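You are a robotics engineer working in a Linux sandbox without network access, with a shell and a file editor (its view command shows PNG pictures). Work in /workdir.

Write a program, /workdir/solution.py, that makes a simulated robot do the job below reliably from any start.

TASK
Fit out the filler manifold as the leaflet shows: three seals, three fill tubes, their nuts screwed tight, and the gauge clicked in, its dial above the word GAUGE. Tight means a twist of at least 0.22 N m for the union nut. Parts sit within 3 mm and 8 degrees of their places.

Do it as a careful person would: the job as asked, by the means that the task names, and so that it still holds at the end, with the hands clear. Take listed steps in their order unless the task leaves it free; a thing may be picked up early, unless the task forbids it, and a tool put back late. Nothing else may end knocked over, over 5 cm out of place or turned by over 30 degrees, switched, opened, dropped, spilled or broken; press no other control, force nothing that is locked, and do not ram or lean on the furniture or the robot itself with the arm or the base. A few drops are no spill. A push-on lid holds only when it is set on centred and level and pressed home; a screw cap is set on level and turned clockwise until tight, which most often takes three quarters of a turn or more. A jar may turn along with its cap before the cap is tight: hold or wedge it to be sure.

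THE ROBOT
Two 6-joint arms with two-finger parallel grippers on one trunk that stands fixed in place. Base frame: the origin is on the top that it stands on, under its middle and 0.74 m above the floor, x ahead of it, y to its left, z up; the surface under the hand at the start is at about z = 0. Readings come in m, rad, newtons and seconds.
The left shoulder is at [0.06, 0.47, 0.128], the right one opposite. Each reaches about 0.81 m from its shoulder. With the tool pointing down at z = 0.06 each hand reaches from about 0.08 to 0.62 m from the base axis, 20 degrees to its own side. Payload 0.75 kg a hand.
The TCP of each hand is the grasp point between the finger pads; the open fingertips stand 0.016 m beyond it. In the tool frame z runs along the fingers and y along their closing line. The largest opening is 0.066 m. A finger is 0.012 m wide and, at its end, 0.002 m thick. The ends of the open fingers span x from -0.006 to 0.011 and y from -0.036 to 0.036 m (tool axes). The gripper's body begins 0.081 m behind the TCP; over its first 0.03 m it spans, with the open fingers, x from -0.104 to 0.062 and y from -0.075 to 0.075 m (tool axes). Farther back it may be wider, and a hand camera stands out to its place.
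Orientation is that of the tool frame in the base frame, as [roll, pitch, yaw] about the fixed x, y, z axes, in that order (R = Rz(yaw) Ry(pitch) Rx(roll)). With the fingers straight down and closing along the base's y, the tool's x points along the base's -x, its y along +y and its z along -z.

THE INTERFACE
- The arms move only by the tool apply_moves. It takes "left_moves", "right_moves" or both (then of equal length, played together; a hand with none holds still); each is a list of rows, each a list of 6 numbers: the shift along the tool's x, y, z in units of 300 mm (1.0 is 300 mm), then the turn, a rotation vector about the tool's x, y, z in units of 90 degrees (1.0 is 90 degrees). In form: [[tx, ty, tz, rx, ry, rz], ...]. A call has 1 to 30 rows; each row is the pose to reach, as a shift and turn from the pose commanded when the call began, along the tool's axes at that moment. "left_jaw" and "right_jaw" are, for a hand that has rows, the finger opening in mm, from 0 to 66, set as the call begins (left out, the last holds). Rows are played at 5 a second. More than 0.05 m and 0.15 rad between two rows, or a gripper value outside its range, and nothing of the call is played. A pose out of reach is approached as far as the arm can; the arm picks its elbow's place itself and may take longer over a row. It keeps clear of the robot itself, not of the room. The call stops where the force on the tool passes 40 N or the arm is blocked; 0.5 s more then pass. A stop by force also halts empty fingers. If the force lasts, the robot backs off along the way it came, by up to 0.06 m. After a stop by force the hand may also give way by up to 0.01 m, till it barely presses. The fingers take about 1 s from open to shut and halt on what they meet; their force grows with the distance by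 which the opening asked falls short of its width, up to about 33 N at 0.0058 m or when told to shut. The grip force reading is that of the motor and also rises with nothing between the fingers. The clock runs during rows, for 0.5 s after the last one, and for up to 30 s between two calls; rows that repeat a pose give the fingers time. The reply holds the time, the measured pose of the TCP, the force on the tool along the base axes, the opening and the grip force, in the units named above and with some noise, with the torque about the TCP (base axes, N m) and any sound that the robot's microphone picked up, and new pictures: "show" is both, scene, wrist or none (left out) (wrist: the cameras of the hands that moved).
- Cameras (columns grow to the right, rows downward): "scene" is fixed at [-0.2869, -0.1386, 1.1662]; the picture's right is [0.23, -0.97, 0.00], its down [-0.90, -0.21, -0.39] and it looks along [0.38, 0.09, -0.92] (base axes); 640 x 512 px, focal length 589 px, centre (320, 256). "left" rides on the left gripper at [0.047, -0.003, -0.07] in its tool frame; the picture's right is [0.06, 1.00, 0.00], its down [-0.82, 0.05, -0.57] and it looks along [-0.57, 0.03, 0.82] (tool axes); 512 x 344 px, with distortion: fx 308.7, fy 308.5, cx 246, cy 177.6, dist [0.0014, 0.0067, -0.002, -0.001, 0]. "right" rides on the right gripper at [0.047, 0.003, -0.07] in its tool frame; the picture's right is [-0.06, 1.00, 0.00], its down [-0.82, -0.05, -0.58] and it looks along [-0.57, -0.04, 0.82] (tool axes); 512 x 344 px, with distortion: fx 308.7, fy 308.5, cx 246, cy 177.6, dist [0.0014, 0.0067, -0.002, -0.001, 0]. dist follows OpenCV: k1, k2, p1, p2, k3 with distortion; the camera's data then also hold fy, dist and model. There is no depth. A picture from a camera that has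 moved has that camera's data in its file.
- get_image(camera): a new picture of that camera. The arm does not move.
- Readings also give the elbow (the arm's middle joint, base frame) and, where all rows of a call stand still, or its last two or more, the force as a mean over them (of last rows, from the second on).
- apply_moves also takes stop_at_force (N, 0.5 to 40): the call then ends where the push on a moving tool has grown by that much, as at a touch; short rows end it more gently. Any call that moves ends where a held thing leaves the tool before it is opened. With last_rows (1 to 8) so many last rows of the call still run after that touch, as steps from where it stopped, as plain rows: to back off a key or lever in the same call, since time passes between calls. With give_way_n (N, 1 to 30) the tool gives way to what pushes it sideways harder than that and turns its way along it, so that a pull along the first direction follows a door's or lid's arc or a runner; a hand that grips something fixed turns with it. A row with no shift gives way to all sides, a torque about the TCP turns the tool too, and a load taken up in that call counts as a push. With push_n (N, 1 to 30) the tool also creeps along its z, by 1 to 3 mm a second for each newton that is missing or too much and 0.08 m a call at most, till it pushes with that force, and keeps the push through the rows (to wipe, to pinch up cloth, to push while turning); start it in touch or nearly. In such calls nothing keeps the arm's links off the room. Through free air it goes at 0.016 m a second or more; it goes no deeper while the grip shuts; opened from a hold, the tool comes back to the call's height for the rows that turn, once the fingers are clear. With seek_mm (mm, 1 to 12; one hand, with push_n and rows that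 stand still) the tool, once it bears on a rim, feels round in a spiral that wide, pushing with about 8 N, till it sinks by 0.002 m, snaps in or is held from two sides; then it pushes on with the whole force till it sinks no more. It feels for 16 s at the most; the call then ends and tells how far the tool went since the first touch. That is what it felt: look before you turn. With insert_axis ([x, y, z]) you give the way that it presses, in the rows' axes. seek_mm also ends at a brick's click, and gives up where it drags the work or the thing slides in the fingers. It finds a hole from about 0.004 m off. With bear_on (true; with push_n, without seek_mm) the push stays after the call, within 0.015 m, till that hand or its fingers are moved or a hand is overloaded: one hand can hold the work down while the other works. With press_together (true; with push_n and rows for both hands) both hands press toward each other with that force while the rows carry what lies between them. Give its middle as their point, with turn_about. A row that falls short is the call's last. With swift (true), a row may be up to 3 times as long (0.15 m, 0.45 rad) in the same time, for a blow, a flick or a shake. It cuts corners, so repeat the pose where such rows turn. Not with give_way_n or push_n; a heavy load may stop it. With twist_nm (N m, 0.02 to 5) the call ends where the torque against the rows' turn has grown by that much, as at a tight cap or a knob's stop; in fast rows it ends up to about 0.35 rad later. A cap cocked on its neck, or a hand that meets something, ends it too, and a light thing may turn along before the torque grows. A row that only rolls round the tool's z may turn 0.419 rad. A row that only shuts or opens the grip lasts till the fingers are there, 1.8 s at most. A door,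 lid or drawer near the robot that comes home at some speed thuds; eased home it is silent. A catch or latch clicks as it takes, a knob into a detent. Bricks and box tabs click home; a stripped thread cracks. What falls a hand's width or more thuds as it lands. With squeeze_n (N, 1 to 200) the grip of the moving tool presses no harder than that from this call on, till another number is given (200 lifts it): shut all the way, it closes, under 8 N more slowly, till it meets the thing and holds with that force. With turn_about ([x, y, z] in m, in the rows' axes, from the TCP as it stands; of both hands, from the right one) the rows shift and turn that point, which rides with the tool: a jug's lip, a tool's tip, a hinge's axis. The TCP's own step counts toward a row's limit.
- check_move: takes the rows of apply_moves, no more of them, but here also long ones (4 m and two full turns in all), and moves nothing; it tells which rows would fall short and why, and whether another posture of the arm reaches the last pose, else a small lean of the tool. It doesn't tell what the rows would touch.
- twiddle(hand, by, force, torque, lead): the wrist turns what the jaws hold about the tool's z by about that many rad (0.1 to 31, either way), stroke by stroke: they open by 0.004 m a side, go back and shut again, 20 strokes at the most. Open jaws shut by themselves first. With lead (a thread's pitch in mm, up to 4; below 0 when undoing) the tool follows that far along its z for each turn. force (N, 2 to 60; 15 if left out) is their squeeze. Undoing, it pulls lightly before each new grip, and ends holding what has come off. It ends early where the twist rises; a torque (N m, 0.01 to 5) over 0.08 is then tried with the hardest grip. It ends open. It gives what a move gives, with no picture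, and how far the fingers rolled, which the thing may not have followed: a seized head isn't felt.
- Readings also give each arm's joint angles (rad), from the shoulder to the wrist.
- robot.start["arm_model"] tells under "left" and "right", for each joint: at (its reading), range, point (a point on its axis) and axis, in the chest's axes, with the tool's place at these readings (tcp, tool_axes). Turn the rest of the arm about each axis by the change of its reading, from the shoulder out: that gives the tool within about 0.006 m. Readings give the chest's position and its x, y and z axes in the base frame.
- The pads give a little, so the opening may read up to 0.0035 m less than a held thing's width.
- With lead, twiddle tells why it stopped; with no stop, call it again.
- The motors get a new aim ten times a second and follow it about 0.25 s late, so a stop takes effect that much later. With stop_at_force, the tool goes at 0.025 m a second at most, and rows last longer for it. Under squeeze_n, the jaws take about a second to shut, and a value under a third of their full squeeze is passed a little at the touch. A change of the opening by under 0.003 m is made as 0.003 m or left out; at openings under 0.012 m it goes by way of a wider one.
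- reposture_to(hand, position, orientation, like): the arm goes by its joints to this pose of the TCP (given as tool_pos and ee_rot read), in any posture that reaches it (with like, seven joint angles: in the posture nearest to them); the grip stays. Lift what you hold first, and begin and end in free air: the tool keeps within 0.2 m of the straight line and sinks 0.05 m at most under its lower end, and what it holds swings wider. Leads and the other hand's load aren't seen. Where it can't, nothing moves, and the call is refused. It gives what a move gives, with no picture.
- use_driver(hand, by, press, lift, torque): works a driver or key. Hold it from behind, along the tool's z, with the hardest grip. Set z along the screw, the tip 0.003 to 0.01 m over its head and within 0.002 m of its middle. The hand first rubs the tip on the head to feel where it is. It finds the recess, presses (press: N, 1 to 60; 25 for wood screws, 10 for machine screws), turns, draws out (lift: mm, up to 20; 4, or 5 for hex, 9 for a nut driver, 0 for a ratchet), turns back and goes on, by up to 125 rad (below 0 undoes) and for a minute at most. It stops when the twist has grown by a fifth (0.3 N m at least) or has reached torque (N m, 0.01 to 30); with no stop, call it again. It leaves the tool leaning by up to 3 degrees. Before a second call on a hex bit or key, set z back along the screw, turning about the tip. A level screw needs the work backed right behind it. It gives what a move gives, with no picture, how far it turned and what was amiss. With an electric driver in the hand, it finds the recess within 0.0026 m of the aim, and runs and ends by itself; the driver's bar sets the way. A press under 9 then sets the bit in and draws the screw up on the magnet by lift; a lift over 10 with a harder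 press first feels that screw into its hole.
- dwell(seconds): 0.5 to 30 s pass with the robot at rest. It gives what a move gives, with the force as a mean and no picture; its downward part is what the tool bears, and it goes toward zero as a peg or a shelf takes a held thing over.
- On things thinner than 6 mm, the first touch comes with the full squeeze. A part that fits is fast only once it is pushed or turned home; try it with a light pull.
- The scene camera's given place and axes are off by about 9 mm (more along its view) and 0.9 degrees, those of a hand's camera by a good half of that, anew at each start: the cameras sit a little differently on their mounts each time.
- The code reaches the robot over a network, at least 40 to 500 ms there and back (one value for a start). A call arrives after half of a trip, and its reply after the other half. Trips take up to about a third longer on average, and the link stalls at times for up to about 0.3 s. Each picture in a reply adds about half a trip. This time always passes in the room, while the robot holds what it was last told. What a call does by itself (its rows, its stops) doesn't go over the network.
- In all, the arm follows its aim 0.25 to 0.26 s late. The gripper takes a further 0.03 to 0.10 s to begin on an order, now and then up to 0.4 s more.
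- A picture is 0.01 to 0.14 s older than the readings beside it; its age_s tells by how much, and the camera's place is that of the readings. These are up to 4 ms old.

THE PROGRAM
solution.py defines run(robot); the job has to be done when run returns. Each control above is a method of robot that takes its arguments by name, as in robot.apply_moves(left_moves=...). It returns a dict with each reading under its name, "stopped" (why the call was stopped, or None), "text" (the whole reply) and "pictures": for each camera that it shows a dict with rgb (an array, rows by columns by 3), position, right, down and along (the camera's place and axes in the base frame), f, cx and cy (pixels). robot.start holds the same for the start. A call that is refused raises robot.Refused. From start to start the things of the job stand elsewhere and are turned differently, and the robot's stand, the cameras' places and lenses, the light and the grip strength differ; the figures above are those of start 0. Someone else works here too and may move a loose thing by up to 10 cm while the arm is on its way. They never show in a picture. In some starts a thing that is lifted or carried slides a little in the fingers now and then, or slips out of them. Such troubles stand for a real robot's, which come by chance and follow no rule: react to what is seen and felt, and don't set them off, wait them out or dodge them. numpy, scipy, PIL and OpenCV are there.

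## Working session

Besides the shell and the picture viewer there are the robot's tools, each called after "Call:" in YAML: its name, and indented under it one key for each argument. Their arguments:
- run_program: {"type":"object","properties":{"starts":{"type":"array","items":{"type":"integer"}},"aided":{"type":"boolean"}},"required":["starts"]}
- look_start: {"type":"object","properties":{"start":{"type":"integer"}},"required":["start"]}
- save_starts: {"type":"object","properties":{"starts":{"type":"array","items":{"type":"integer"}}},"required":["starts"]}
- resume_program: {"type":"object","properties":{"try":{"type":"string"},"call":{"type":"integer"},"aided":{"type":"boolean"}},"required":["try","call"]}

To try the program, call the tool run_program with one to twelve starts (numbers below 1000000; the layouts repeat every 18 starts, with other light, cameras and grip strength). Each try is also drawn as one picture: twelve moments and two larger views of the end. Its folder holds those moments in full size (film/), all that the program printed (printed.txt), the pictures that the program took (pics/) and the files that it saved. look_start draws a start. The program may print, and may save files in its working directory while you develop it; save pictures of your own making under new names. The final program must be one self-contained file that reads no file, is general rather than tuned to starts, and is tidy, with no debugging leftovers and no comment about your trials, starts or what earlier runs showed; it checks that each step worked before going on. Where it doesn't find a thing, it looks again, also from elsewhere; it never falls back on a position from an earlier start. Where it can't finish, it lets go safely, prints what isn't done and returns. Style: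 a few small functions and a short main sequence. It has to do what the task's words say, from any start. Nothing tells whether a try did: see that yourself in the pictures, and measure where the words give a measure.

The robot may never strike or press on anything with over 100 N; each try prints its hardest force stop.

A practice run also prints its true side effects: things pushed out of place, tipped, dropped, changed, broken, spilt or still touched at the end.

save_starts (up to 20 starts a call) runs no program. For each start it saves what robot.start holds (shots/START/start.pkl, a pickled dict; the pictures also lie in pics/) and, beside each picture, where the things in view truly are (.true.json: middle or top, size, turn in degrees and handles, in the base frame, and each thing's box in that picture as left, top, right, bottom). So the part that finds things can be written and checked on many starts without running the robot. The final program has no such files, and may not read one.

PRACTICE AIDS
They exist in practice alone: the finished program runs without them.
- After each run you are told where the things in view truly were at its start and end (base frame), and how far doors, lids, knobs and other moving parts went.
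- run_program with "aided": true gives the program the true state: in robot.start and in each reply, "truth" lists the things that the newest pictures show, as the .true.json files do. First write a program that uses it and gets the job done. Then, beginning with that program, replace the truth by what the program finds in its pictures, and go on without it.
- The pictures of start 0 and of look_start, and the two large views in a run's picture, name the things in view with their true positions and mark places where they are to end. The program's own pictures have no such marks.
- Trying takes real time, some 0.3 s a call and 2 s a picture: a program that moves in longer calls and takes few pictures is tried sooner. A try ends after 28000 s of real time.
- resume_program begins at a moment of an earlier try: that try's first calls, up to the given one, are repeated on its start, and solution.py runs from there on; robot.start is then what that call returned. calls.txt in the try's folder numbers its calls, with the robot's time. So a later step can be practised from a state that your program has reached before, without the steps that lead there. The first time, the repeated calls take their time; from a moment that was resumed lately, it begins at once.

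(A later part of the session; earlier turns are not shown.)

View /workdir/v/a.png

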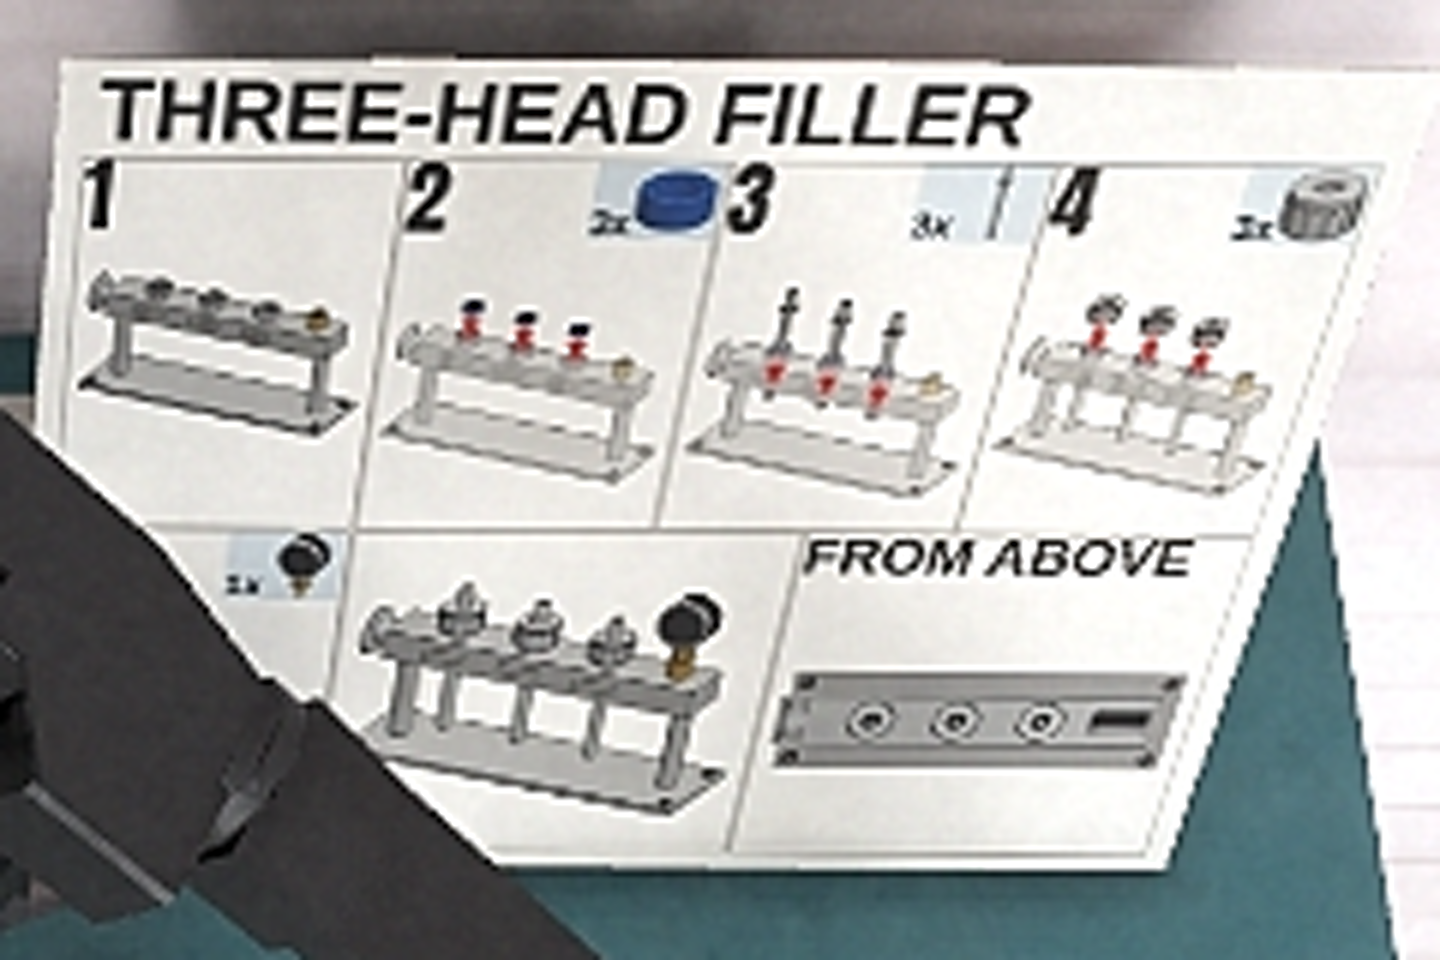

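View /workdir/v/b.png

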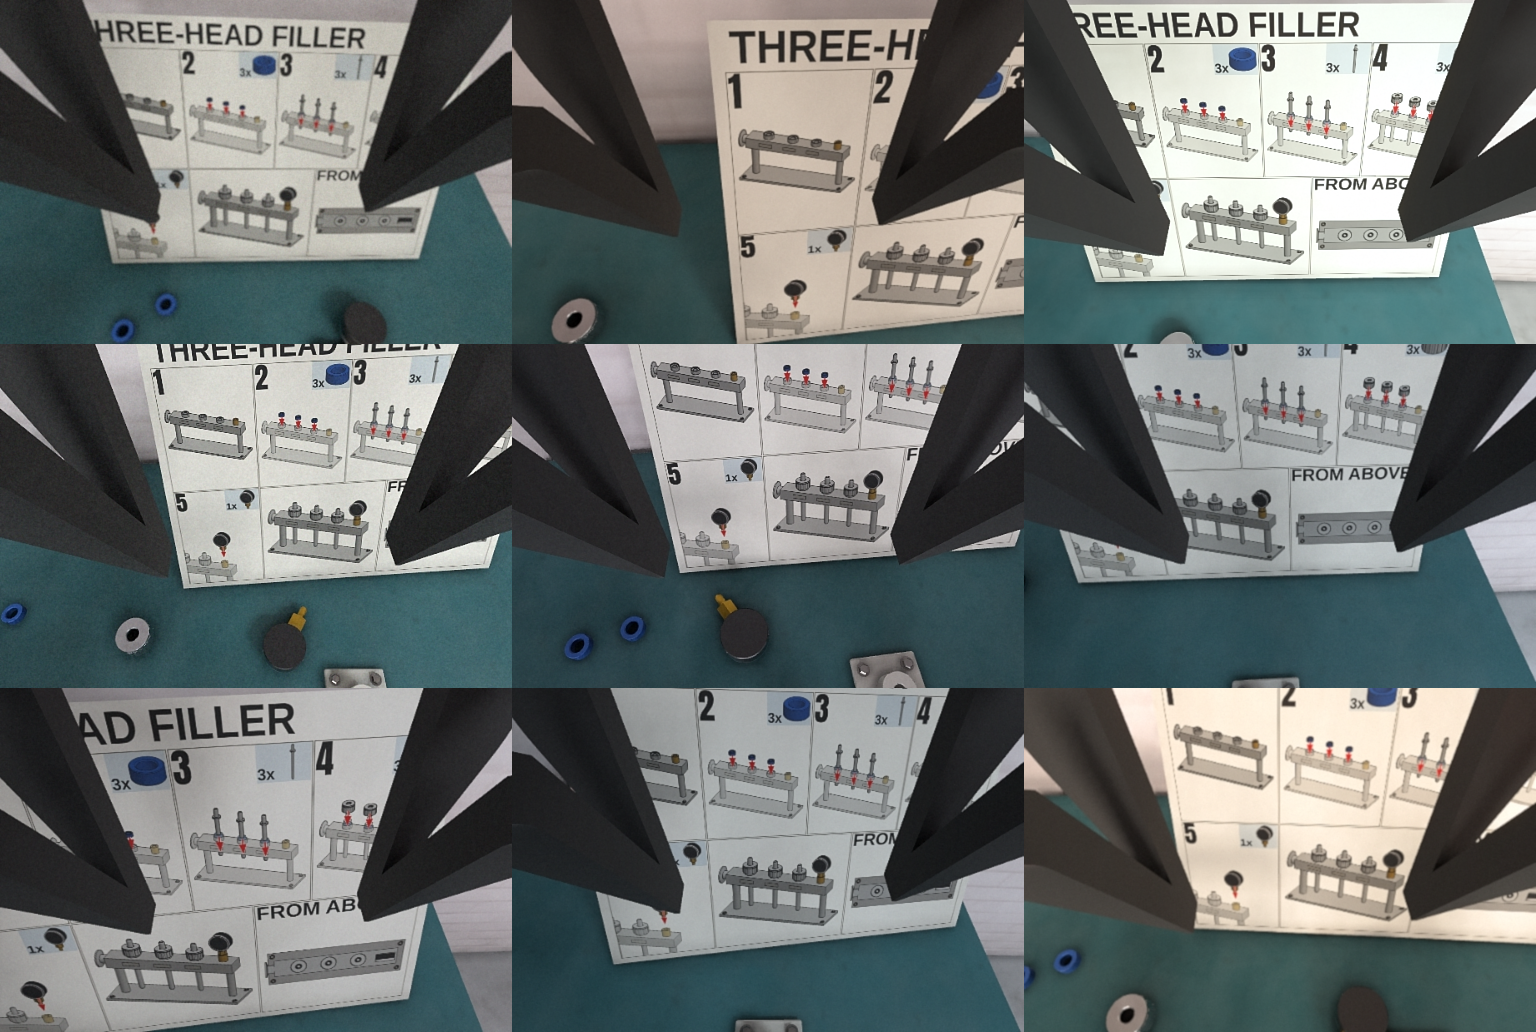

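View /workdir/runs/002_start13/pics/000_scene.png

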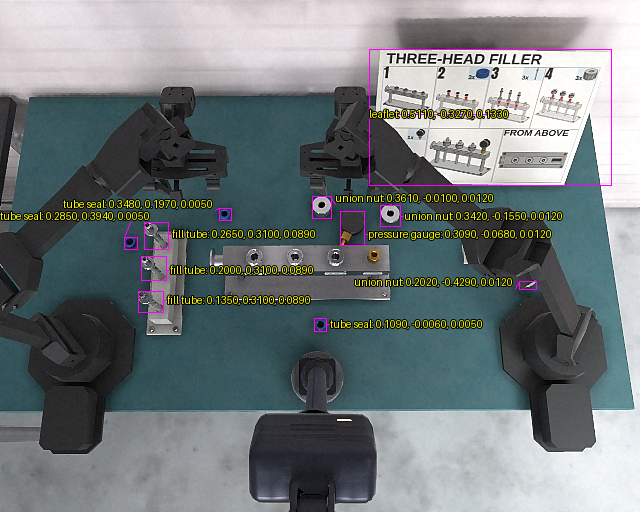

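```bash
cd /workdir; mkdir -p dev; cat > dev/base.py <<'EOF'
import numpy as np, pickle, time, os
from scipy.spatial.transform import Rotation as Rot
LOG=[]
def rec(tag,r):
    LOG.append((tag,r))
def dump():
    pickle.dump(LOG,open('log.pkl','wb'))
def rz(a): return Rot.from_euler('z',a,degrees=True).as_matrix()
def ry(a): return Rot.from_euler('y',a,degrees=True).as_matrix()
def rx(a): return Rot.from_euler('x',a,degrees=True).as_matrix()
DOWN=np.diag([-1.,1,-1])
class Arm:
    def __init__(s,robot,h):
        s.robot=robot; s.h=h; s.take(robot.start); s.cp=s.p.copy(); s.cR=s.R.copy()
    def take(s,r):
        s.r=r; h=s.h
        s.p=np.array(r[h+'_tool_pos']); s.R=Rot.from_euler('xyz',r[h+'_ee_rot']).as_matrix()
        s.F=np.array(r[h+'_ft_force']); s.w=r[h+'_grip_width']; s.q=np.array(r[h+'_joint angles'])
    def go(s,p=None,R=None,jaw=None,step=0.04,astep=0.13,hold=0,tag='',**kw):
        p=s.cp if p is None else np.array(p,float); R=s.cR if R is None else R
        d=s.cR.T@(p-s.cp); rv=Rot.from_matrix(s.cR.T@R).as_rotvec()
        n=max(1,int(np.ceil(max(np.linalg.norm(d)/step,np.linalg.norm(rv)/astep))))
        if n+hold>30:
            s.go(s.cp+(p-s.cp)/2,s.cR@Rot.from_rotvec(rv/2).as_matrix(),jaw,step,astep)
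            return s.go(p,R,jaw,step,astep,hold,tag,**kw)
        rows=[list(d*k/n/0.3)+list(rv*k/n/(np.pi/2)) for k in list(range(1,n+1))+[n]*hold]
        a={s.h+'_moves':[[float(x) for x in r] for r in rows]}
        if jaw is not None: a[s.h+'_jaw']=jaw
        r=s.robot.apply_moves(**a,**kw); s.take(r); s.cp=p.copy(); s.cR=R.copy()
        r['cmd']=(s.cp.copy(),s.cR.copy()); r['hand']=s.h
        rec(tag,r)
        print(tag,'t',r['t'],'cmd',np.round(p,4),'err mm',np.round((s.p-p)*1e3,1),'rot err',np.round(np.degrees(Rot.from_matrix(s.R@R.T).as_rotvec()),2),'F',s.F,'w',s.w,r['stopped'])
        return r
EOF
cat > dev/e1.py <<'EOF'
def run(robot):
    print(os.getcwd(), os.listdir('.'))
    print(robot.start.get('truth'))
    print([m for m in dir(robot) if not m.startswith('_')])
    rec('start',robot.start)
    R=Arm(robot,'right'); L=Arm(robot,'left')
    R.go([0.2,-0.25,0.33],DOWN,hold=2)
    r=R.go([0.16,-0.12,0.26],DOWN,hold=2,show='both')
    print(r['text']); print(r.get('truth'))
    R.go([0.18,-0.06,0.2],DOWN,hold=2,show='wrist')
    R.go([0.2,-0.06,0.17],DOWN,hold=2,show='wrist')
    R.go([0.2,-0.15,0.17],DOWN,hold=2,show='wrist')
    R.go([0.16,-0.15,0.17],DOWN,hold=2,show='wrist')
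    R.go([0.16,-0.15,0.2],DOWN@ry(25),hold=2,show='wrist')
    R.go([0.16,-0.15,0.2],DOWN@ry(-25),hold=2,show='wrist')
    R.go([0.25,-0.42,0.2],DOWN,hold=2,show='wrist')
    R.go([0.25,-0.42,0.08],DOWN,hold=2,show='wrist')
    R.go([0.26,-0.48,0.06],DOWN,hold=2,show='wrist')
    R.go([0.2,-0.285,0.1],DOWN,hold=2,show='wrist')
    R.go([0.2,-0.285,0.05],DOWN,hold=2,show='wrist')
    R.go([0.102,-0.197,0.1],rz(40)@DOWN,hold=2,show='wrist')
    R.go([0.102,-0.197,0.04],rz(40)@DOWN,hold=2,show='wrist')
    R.go([0.102,-0.197,0.04],rz(40)@DOWN,jaw=25,hold=6,show='wrist')
    R.go([0.102,-0.197,0.04],rz(40)@DOWN,jaw=0,hold=6,show='both')
    L.go([0.2,0.3,0.3],rz(-60)@DOWN,hold=2,show='wrist')
    L.go([0.2,0.32,0.22],rz(-90)@DOWN,hold=2,show='wrist')
    L.go([0.2,0.32,0.16],rz(-90)@DOWN,hold=2,show='both')
    dump()
EOF
cat dev/base.py dev/e1.py > solution.py
```

```text
(no output)
```

Call:
run_program:
  starts: [0]
  aided: true

```text
start 0: the program ran to its end; ended at 44 s after 20 calls; force stops 0; side effects: none; picture: runs/003_start0/film.png
truly, at the start (base frame, m): tube seal middle [0.374, -0.033, 0.005], turned 160.0 degrees; fill tube middle [0.135, 0.26, 0.089], turned -90.0 degrees; tube seal middle [0.085, -0.097, 0.005], turned 148.0 degrees; fill tube middle [0.2, 0.26, 0.089], turned -90.0 degrees; tube seal middle [0.102, -0.197, 0.005], turned 59.0 degrees; fill tube middle [0.265, 0.26, 0.089], turned -90.0 degrees; union nut middle [0.091, -0.31, 0.012], turned -39.0 degrees; union nut middle [0.201, -0.285, 0.012], turned -139.0 degrees; union nut middle [0.015, -0.246, 0.012], turned 47.0 degrees; pressure gauge middle [0.275, -0.48, 0.012], turned 135.0 degrees; leaflet middle [0.462, -0.394, 0.133], turned -89.0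 degrees
truly, at the end (base frame, m): tube seal middle [0.374, -0.033, 0.005], turned 160.0 degrees; fill tube middle [0.135, 0.26, 0.089], turned -90.0 degrees; tube seal middle [0.085, -0.097, 0.005], turned 148.0 degrees; fill tube middle [0.2, 0.26, 0.089], turned -90.0 degrees; tube seal middle [0.102, -0.197, 0.005], turned 59.0 degrees; fill tube middle [0.265, 0.26, 0.089], turned -90.0 degrees; union nut middle [0.091, -0.31, 0.012], turned -39.0 degrees; union nut middle [0.015, -0.246, 0.012], turned 47.0 degrees; pressure gauge middle [0.275, -0.48, 0.012], turned 135.0 degrees; leaflet middle [0.462, -0.394, 0.133], turned -89.0 degrees
 [0.006, 0.171]}, {'name': 'union nut', 'centre': [0.091, -0.31, 0.012], 'size': [0.04, 0.04, 0.024], 'yaw': -39.0, 'tilt': 0, 'foot_top_z': [0.0, 0.024]}, {'name': 'union nut', 'centre': [0.201, -0.285, 0.012], 'size': [0.04, 0.04, 0.024], 'yaw': -139.0, 'tilt': 0, 'foot_top_z': [0.0, 0.024]}, {'name': 'union nut', 'centre': [0.015, -0.246, 0.012], 'size': [0.04, 0.04, 0.024], 'yaw': 47.0, 'tilt': 0, 'foot_top_z': [0.0, 0.024]}]
 t 6.1 cmd [ 0.18 -0.06  0.2 ] err mm [-2.5 -4.1 -4.8] rot err [-1.18 -0.17 -0.04] F [ -4.1 -12.3  -3.3] w 0.066 None
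 t 7.6 cmd [ 0.2  -0.06  0.17] err mm [ 0.  -2.1  2.1] rot err [-0.38 -0.51 -0.32] F [-0.4  1.   5. ] w 0.066 None
 t 9.5 cmd [ 0.2  -0.15  0.17] err mm [ 1.1  0.4 -5. ] rot err [-1.41  0.   -0.21] F [ 4.1 10.6  1.6] w 0.066 None
 t 11.2 cmd [ 0.16 -0.15  0.17] err mm [ 2.9  0.  -5.4] rot err [-1.29 -0.17 -0.09] F [ 3.6 12.3  2.6] w 0.066 None
 t 13.3 cmd [ 0.16 -0.15  0.2 ] err mm [ 0.9 -2.2 -2.8] rot err [-0.61 -0.76 -0.22] F [-5.6 -7.8 -4.7] w 0.066 None
 t 16.0 cmd [ 0.16 -0.15  0.2 ] err mm [ 1.2  1.5 -5.2] rot err [-1.07 -0.39 -0.12] F [1.5 9.7 0.8] w 0.066 None
 t 18.9 cmd [ 0.25 -0.42  0.2 ] err mm [-2.2 -0.6 -0.7] rot err [-0.02 -0.23 -0.02] F [-4.7 -0.8 -4.3] w 0.066 None
 t 20.8 cmd [ 0.25 -0.42  0.08] err mm [ 1.9 -1.2  4.8] rot err [ 0.21 -0.63  0.02] F [2.9 1.1 5.4] w 0.066 None
 t 22.5 cmd [ 0.26 -0.48  0.06] err mm [1.6 0.8 4.1] rot err [ 0.21 -0.63  0.02] F [0.3 1.4 4.7] w 0.066 None
 t 24.9 cmd [ 0.2   -0.285  0.1  ] err mm [ 1.6 -3.1 -3.6] rot err [-0.21 -0.29 -0.21] F [-4.2 -5.4 -2.5] w 0.066 None
 t 26.6 cmd [ 0.2   -0.285  0.05 ] err mm [4.1 1.3 2. ] rot err [ 0.2  -0.57 -0.2 ] F [1.2 0.2 5.5] w 0.066 None
 t 29.1 cmd [ 0.102 -0.197  0.1  ] err mm [ 2.2 -2.9 -2.1] rot err [-0.52 -0.59 -0.32] F [-0.3 -5.1  0. ] w 0.066 None
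 t 30.9 cmd [ 0.102 -0.197  0.04 ] err mm [4.  0.7 0.5] rot err [-0.05 -0.71 -0.09] F [-0.6 -2.   1.9] w 0.066 None
 t 33.8 cmd [ 0.102 -0.197  0.04 ] err mm [ 3.9  0.2 -0.8] rot err [-0.35 -0.52  0.03] F [-0.1  1.1  1.7] w 0.0246 None
 t 36.5 cmd [ 0.102 -0.197  0.04 ] err mm [ 4.4 -0.1 -1. ] rot err [-0.37 -0.68 -0.09] F [0.2 1.1 2.8] w 0.0 None
 t 39.7 cmd [0.2 0.3 0.3] err mm [-0.2  0.3  1.4] rot err [-0.   -0.57  0.09] F [ 1.  -0.2  5.1] w 0.066 None
 t 42.0 cmd [0.2  0.32 0.22] err mm [ 1.7  1.1 -0.8] rot err [ 0.52 -0.38  0.24] F [ 4.9 -5.9  5.7] w 0.066 None
 t 43.7 cmd [0.2  0.32 0.16] err mm [1.4 1.  2.2] rot err [ 0.29 -0.61  0.07] F [ 1.1 -0.1  3.5] w 0.066 None
```

```bash
cd /workdir; ls -R runs/003_start0 | head -100; head -c 3500 runs/003_start0/printed.txt | cut -c1-600; cat runs/003_start0/calls.txt | cut -c1-200 | head -5
```

```text
runs/003_start0:
calls.txt
film
film.png
log.pkl
pics
printed.txt
solution.py

runs/003_start0/film:
00_0s.png
01_4s.png
02_9s.png
03_9s.png
04_16s.png
05_22s.png
06_29s.png
07_36s.png
08_42s.png
09_42s.png
10_44s.png
11_44s.png

runs/003_start0/pics:
000_left.json
000_left.png
000_right.json
000_right.png
000_scene.json
000_scene.png
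002_right.json
002_right.png
002_scene.json
002_scene.png
003_right.json
003_right.png
004_right.json
004_right.png
005_right.json
005_right.png
007_right.json
007_right.png
008_right.json
008_right.png
009_right.json
009_right.png
011_right.json
011_right.png
012_right.json
012_right.png
013_right.json
013_right.png
015_right.json
015_right.png
016_right.json
016_right.png
017_right.json
017_right.png
019_right.json
019_right.png
020_right.json
020_right.png
021_right.json
021_right.png
021_scene.json
021_scene.png
022_left.json
022_left.png
023_left.json
023_left.png
025_left.json
025_left.png
025_scene.json
025_scene.png
/workdir/runs/003_start0 ['.link', 'solution.py', 'printed.txt', 'pics']
[{'name': 'tube seal', 'centre': [0.374, -0.033, 0.005], 'size': [0.024, 0.024, 0.01], 'yaw': 160.0, 'tilt': 0, 'foot_top_z': [0.0, 0.01]}, {'name': 'fill tube', 'centre': [0.135, 0.26, 0.089], 'size': [0.024, 0.024, 0.165], 'yaw': -90.0, 'tilt': 0, 'foot_top_z': [0.006, 0.171]}, {'name': 'tube seal', 'centre': [0.085, -0.097, 0.005], 'size': [0.024, 0.024, 0.01], 'yaw': 148.0, 'tilt': 0, 'foot_top_z': [0.0, 0.01]}, {'name': 'fill tube', 'centre': [0.2, 0.26, 0.089], 'size': [0.024, 0.024, 0.165], 'yaw': -90.0, 'tilt': 0, 'foot_top_z': [0.006, 0.171]}, {'name': 'tube seal', 'centre': [0.102, -
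['Refused', 'start']
 t 2.1 cmd [ 0.2  -0.25  0.33] err mm [-0.7 -0.8 -3.7] rot err [-0.66  0.17 -0.2 ] F [-3.4 -6.5 -6.4] w 0.066 None
 t 4.0 cmd [ 0.16 -0.12  0.26] err mm [-1.7 -0.8 -3.5] rot err [-1.12 -0.17 -0.04] F [-2.9 -9.7 -4.8] w 0.066 None
t: 4.0
left_tool_pos: [0.3007, 0.4703, 0.333]
left_ee_rot: [3.14, -0.012, 3.138]
left_ft_force: [-2.0, 0.6, -2.5]
left_mean force: [-2.27, 0.05, -2.24]
left_wrist_torque: [-0.08, -0.13, -0.04]
left_grip_width: 0.066
left_grip_force: 0.1
left_joint angles: [0.002, -0.325, 0.0, 1.55, -0.002, 1.929, -0.003]
left_elbow: [0.0211, 0.47, 0.4311]
right_tool_pos: [0.1583, -0.1208, 0.2565]
right_ee_rot: [-3.122, 0.003, 3.141]
right_ft_force: [-2.9, -9.7, -4.8]
right_mean force: [-2.8, -9.33, -5.34]
right_wrist_torque: [-0.22, 0.21, 0.04]
right_grip_width: 0.066
right_grip_force: 0.0
right_joint angles: [1.302, 0.028, 0.0, 1.442, -0.009, 1.689, 1.3]
right_elbow: [0.0778, -0.405, 0.4262]
right joints allow a turn about the tool's z of: [1.745, -4.363]
chest position: [-0.0001, 0.0, 0.1281]
chest axes: [[1.0, 0.0, 0.0], [0.0, 1.0, 0.0], [0.0, 0.0, 1.0]]
[{'name': 'tube seal', 'centre': [0.374, -0.033, 0.005], 'size': [0.024, 0.024, 0.01], 'yaw': 160.0, 'tilt': 0, 'foot_top_z': [0.0, 0.01]}, {'name': 'fill tube', 'centre': [0.135, 0.26, 0.089], 'size': [0.024, 0.024, 0.165], 'yaw': -90.0, 'tilt': 0, 'foot_top_z': [0.006, 0.171]}, {'name': 'tube seal', 'centre': [0.085, -0.097, 0.005], 'size': [0.024, 0.024, 0.01], 'yaw': 148.0, 'tilt': 0, 'foot_top_z': [0.0, 0.01]}, {'name': 'fill tube', 'centre': [0.2, 0.26, 0.089], 'size': [0.024, 0.024, 0.165], 'yaw': -90.0, 'tilt': 0, 'foot_top_z': [0.006, 0.171]}, {'name': 'tube seal', 'centre': [0.102, -
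1 2.1 s apply_moves
2 4.0 s apply_moves
3 6.1 s apply_moves
4 7.6 s apply_moves
5 9.5 s apply_moves
```

View /workdir/runs/003_start0/film.png

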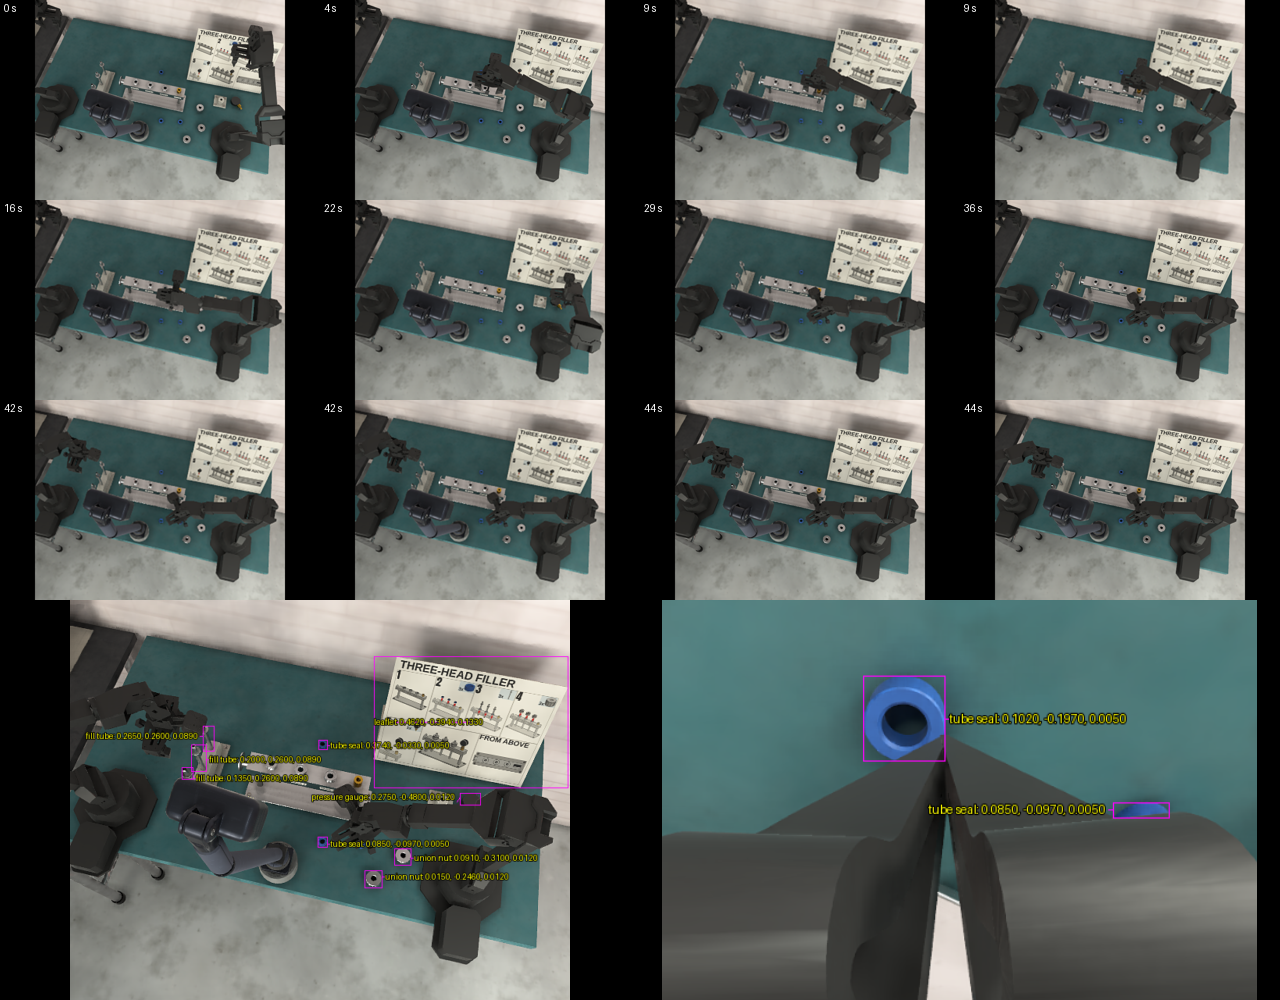

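```bash
cd /workdir; cat > dev/mont.py <<'EOF'
import sys,cv2,numpy as np,glob,os
def mont(files,out,cols=3,flip=True,scale=1.0,crop=None):
    ims=[]
    for f in files:
        im=cv2.imread(f) if isinstance(f,str) else f
        if crop: im=im[crop[1]:crop[3],crop[0]:crop[2]]
        if flip and isinstance(f,str) and 'scene' not in f: im=im[::-1,::-1].copy()
        if isinstance(f,str) and 'scene' in f and not crop: im=cv2.resize(im,(430,344)); im=np.pad(im,((0,0),(0,82),(0,0)))
        if scale!=1: im=cv2.resize(im,None,fx=scale,fy=scale,interpolation=cv2.INTER_CUBIC)
        im=im.copy()
        if isinstance(f,str): cv2.putText(im,os.path.basename(f)[:-4],(5,15),0,0.5,(0,255,255),1)
        ims.append(im)
    while len(ims)%cols: ims.append(np.zeros_like(ims[0]))
    cv2.imwrite(out,np.vstack([np.hstack(ims[i:i+cols]) for i in range(0,len(ims),cols)]))
if __name__=='__main__':
    d=sys.argv[1]; cols=int(sys.argv[2]); sc=float(sys.argv[3])
    fs=[]
    for n in sys.argv[4:]:
        g=sorted(glob.glob(f'{d}/pics/{n}*.png')); fs+=g
    mont(fs,'v/m.png',cols,scale=sc)
EOF
python3 dev/mont.py runs/003_start0 3 1.25 002_r 003 004 005 007 008 009 011 012; cp v/m.png v/a.png; python3 dev/mont.py runs/003_start0 3 1.25 013 015 016 017 019 020 022 023 025_l
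```

```text
(no output)
```

View /workdir/v/a.png

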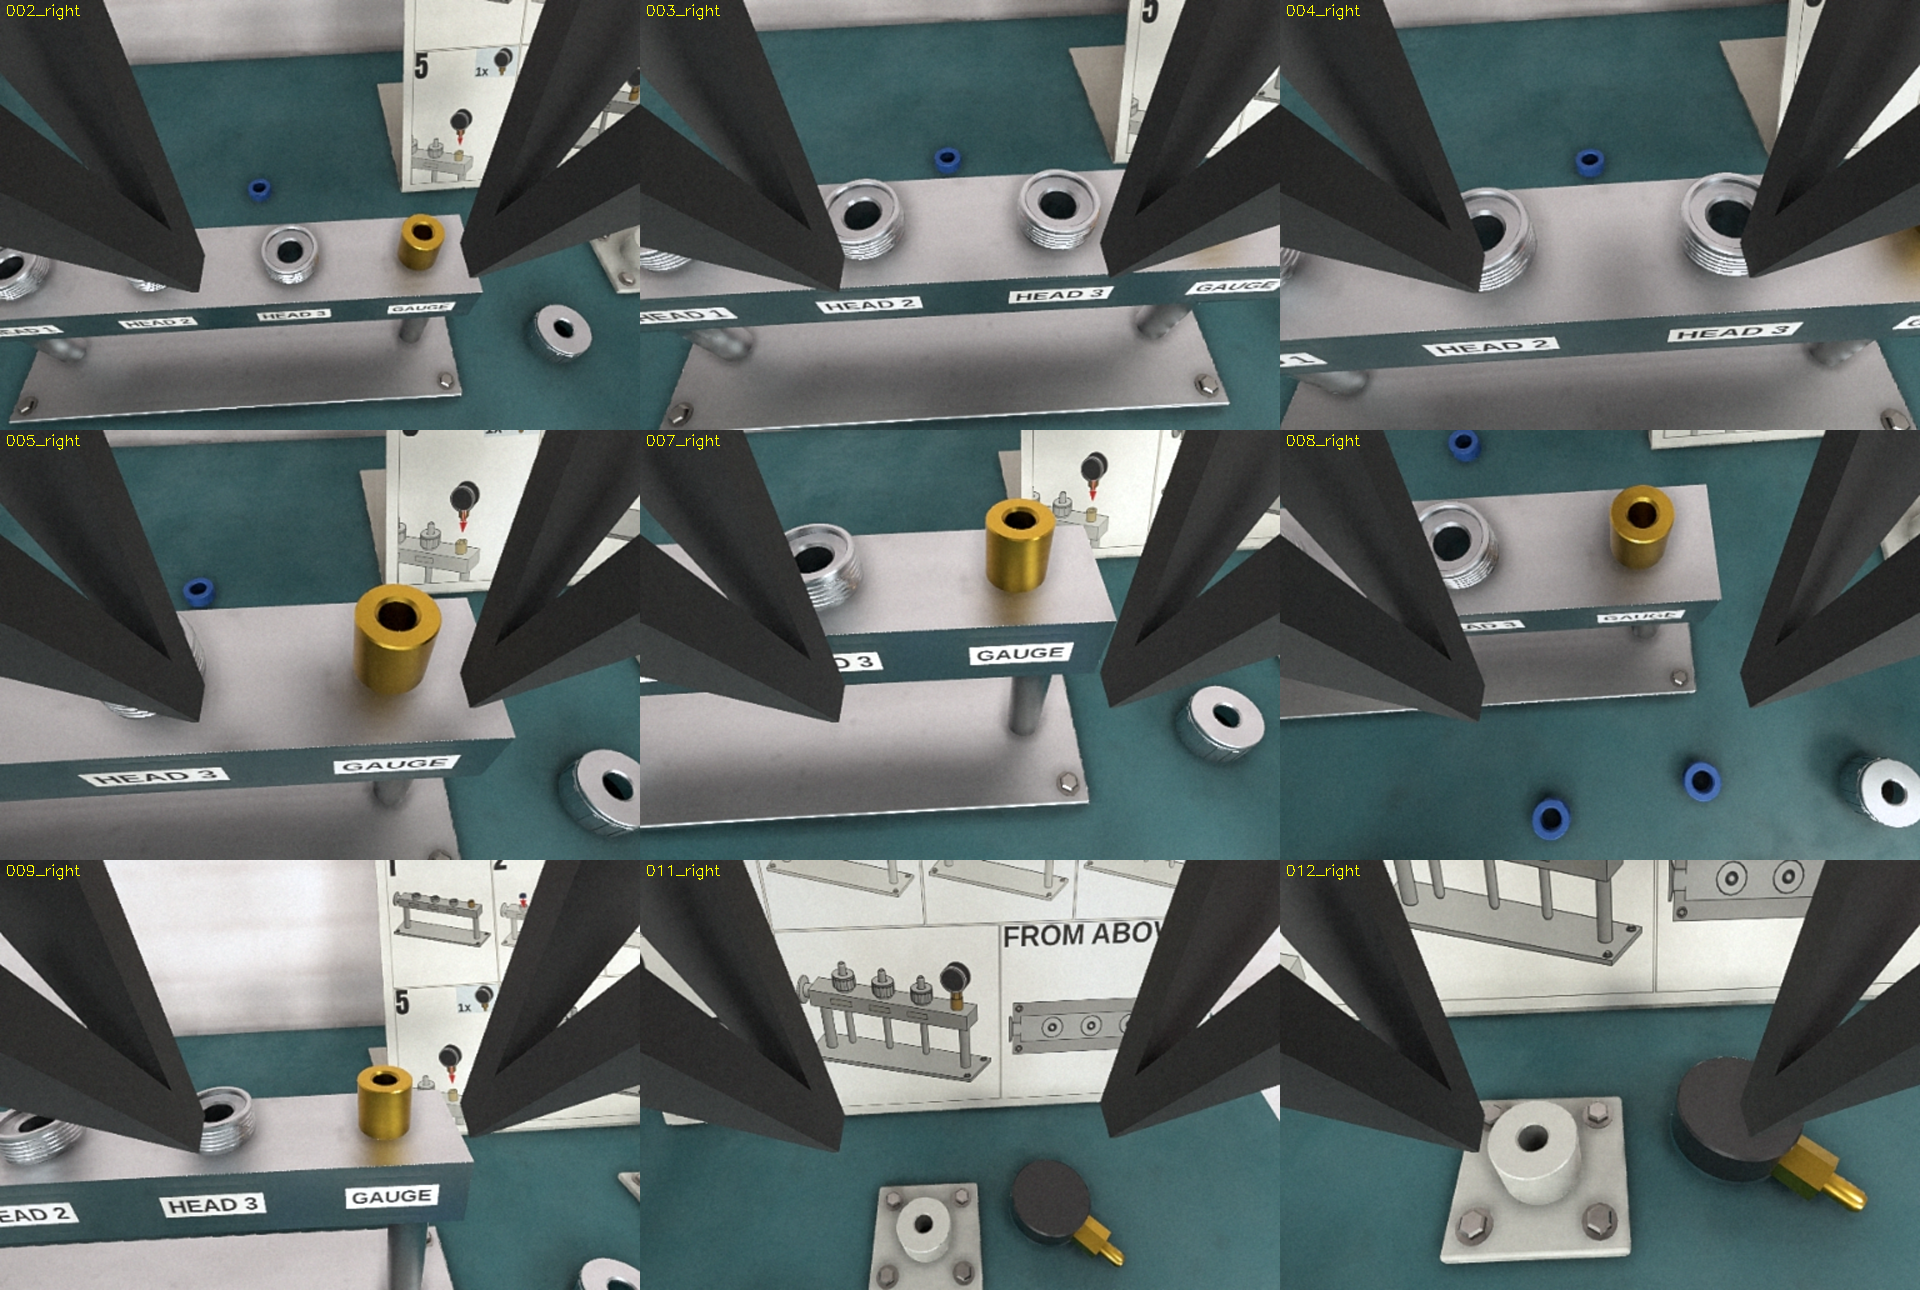

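View /workdir/v/m.png

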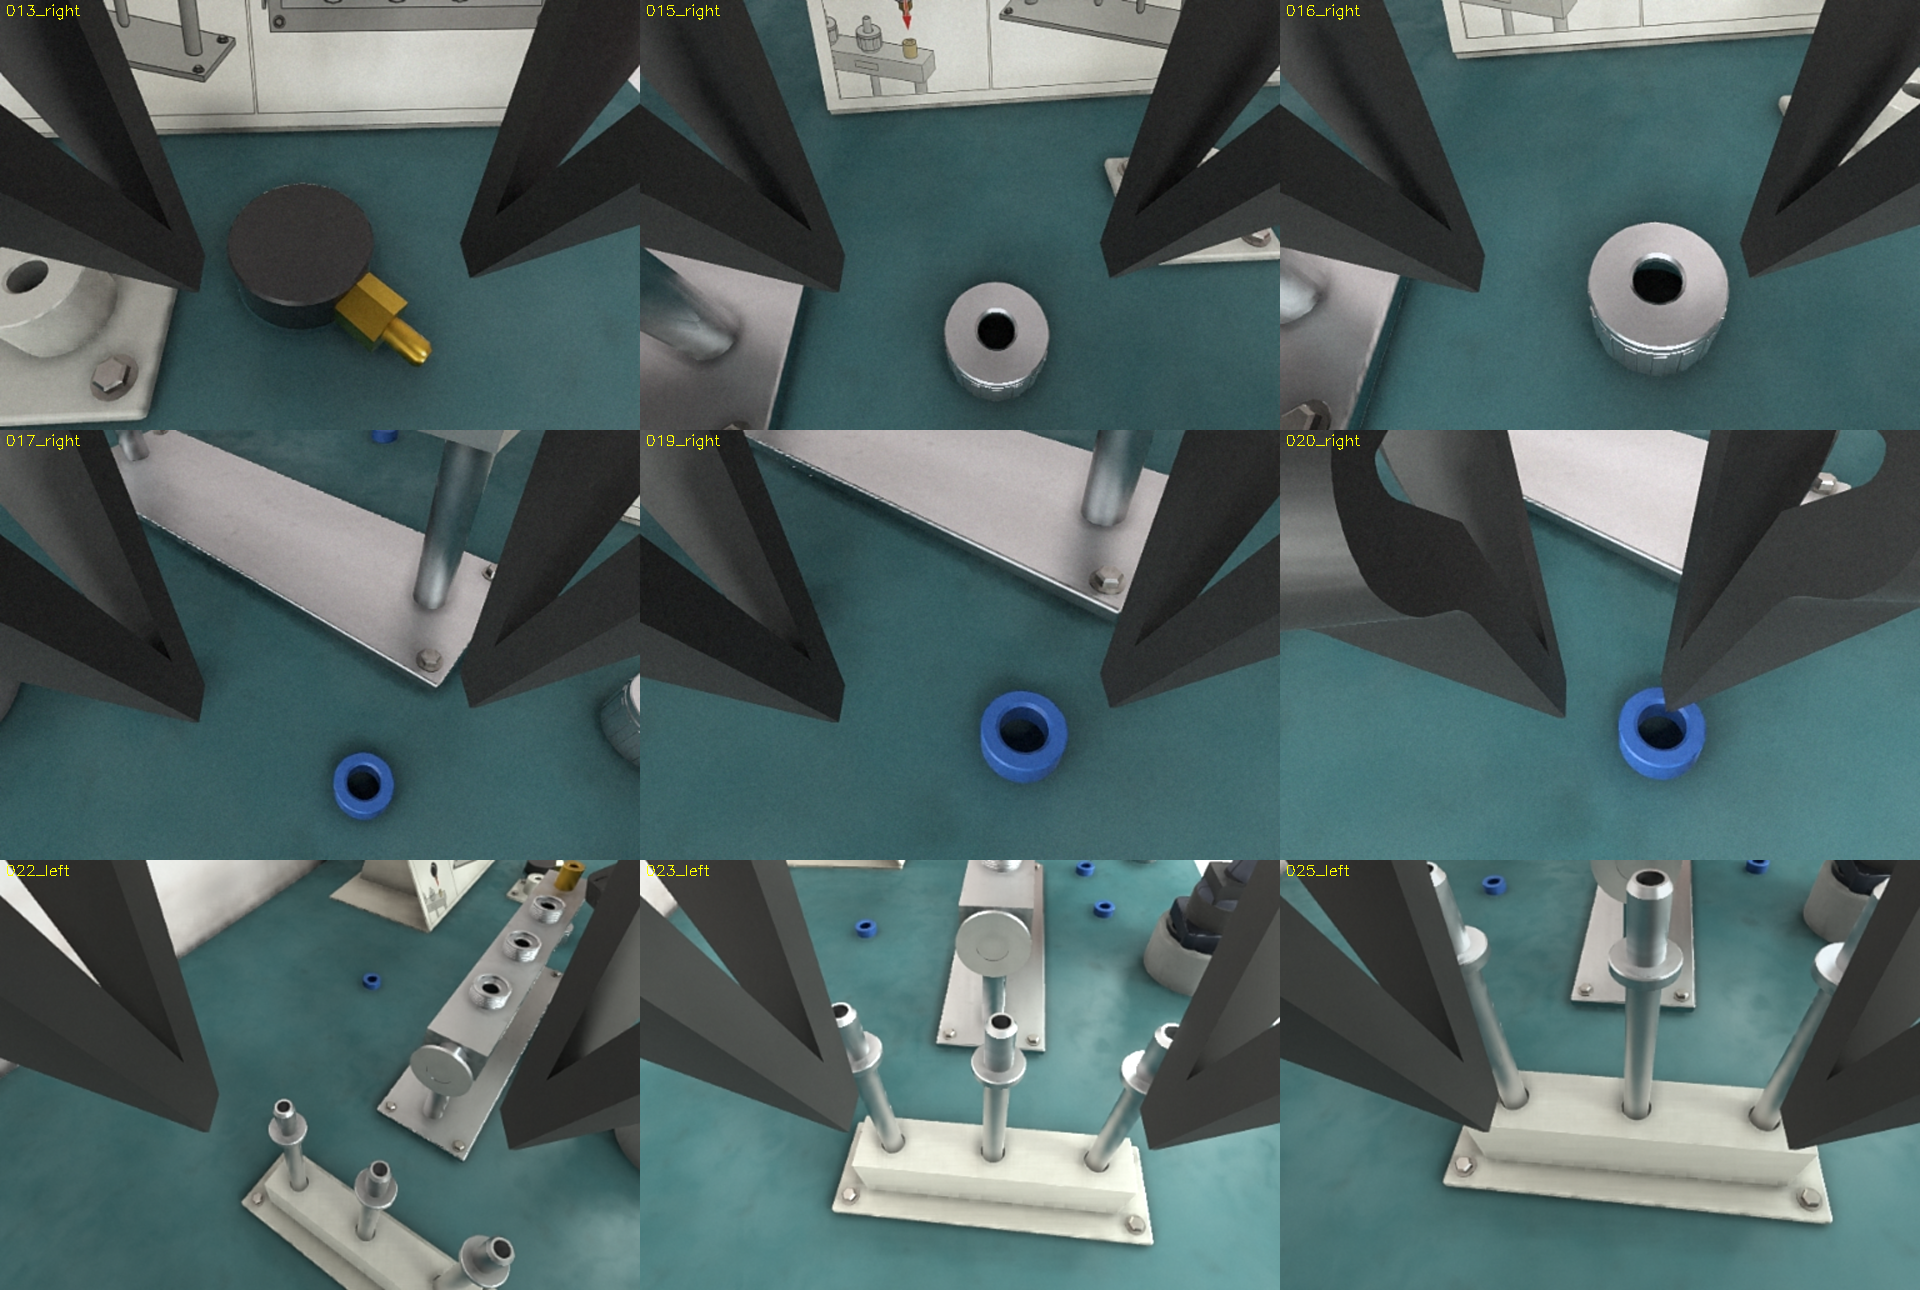

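```bash
cd /workdir; cat > dev/e2.py <<'EOF'
def run(robot):
    rec('start',robot.start)
    R=Arm(robot,'right'); L=Arm(robot,'left')
    t0=time.time()
    rng=np.random.default_rng(1)
    hp=R.p.copy()
    R.go([0.22,-0.25,0.33],DOWN,hold=2)
    for i in range(26):
        tgt=np.array([0.21,rng.uniform(-0.18,0.04),0.1])
        yaw=rng.choice([0,0,20,45,70,90,-20]); tilt=rng.uniform(-15,25); roll=rng.uniform(-15,15)
        Rm=rz(yaw)@rx(roll)@DOWN@ry(tilt)
        d=rng.uniform(0.08,0.2)
        ray=Rm@np.array([-0.35,0,0.94])
        p=tgt-ray*d
        R.go(p,Rm,hold=2,show='wrist',tag='R%d'%i)
    R.go([0.2,-0.35,0.3],DOWN,hold=2,show='both')
    L.go([0.22,0.25,0.33],DOWN,hold=2)
    for i in range(20):
        tgt=np.array([0.21,rng.uniform(-0.05,0.1),0.1])
        yaw=-rng.choice([0,20,45,70,90]); tilt=rng.uniform(-15,15); roll=rng.uniform(-25,0)
        Rm=rx(roll)@rz(yaw)@DOWN@ry(tilt)
        d=rng.uniform(0.09,0.19)
        ray=Rm@np.array([-0.35,0,0.94])
        p=tgt-ray*d
        p[2]=max(p[2],0.2 if p[1]<0.12 else 0.24)
        L.go(p,Rm,hold=2,show='wrist',tag='L%d'%i)
    L.go([0.35,0.25,0.3],DOWN,hold=2)
    L.go([0.36,0.2,0.12],DOWN@ry(20),hold=2)
    for j in (66,50,36,24,12,0):
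        L.go(jaw=j,hold=6,show='wrist',tag='LJ%d'%j)
    R.go([0.2,-0.35,0.12],rz(90)@DOWN@ry(20),hold=2)
    for j in (66,50,36,24,12,0):
        R.go(jaw=j,hold=6,show='wrist',tag='RJ%d'%j)
    print('real time',time.time()-t0)
    dump()
EOF
cat dev/base.py dev/e2.py > solution.py
```

```text
(no output)
```

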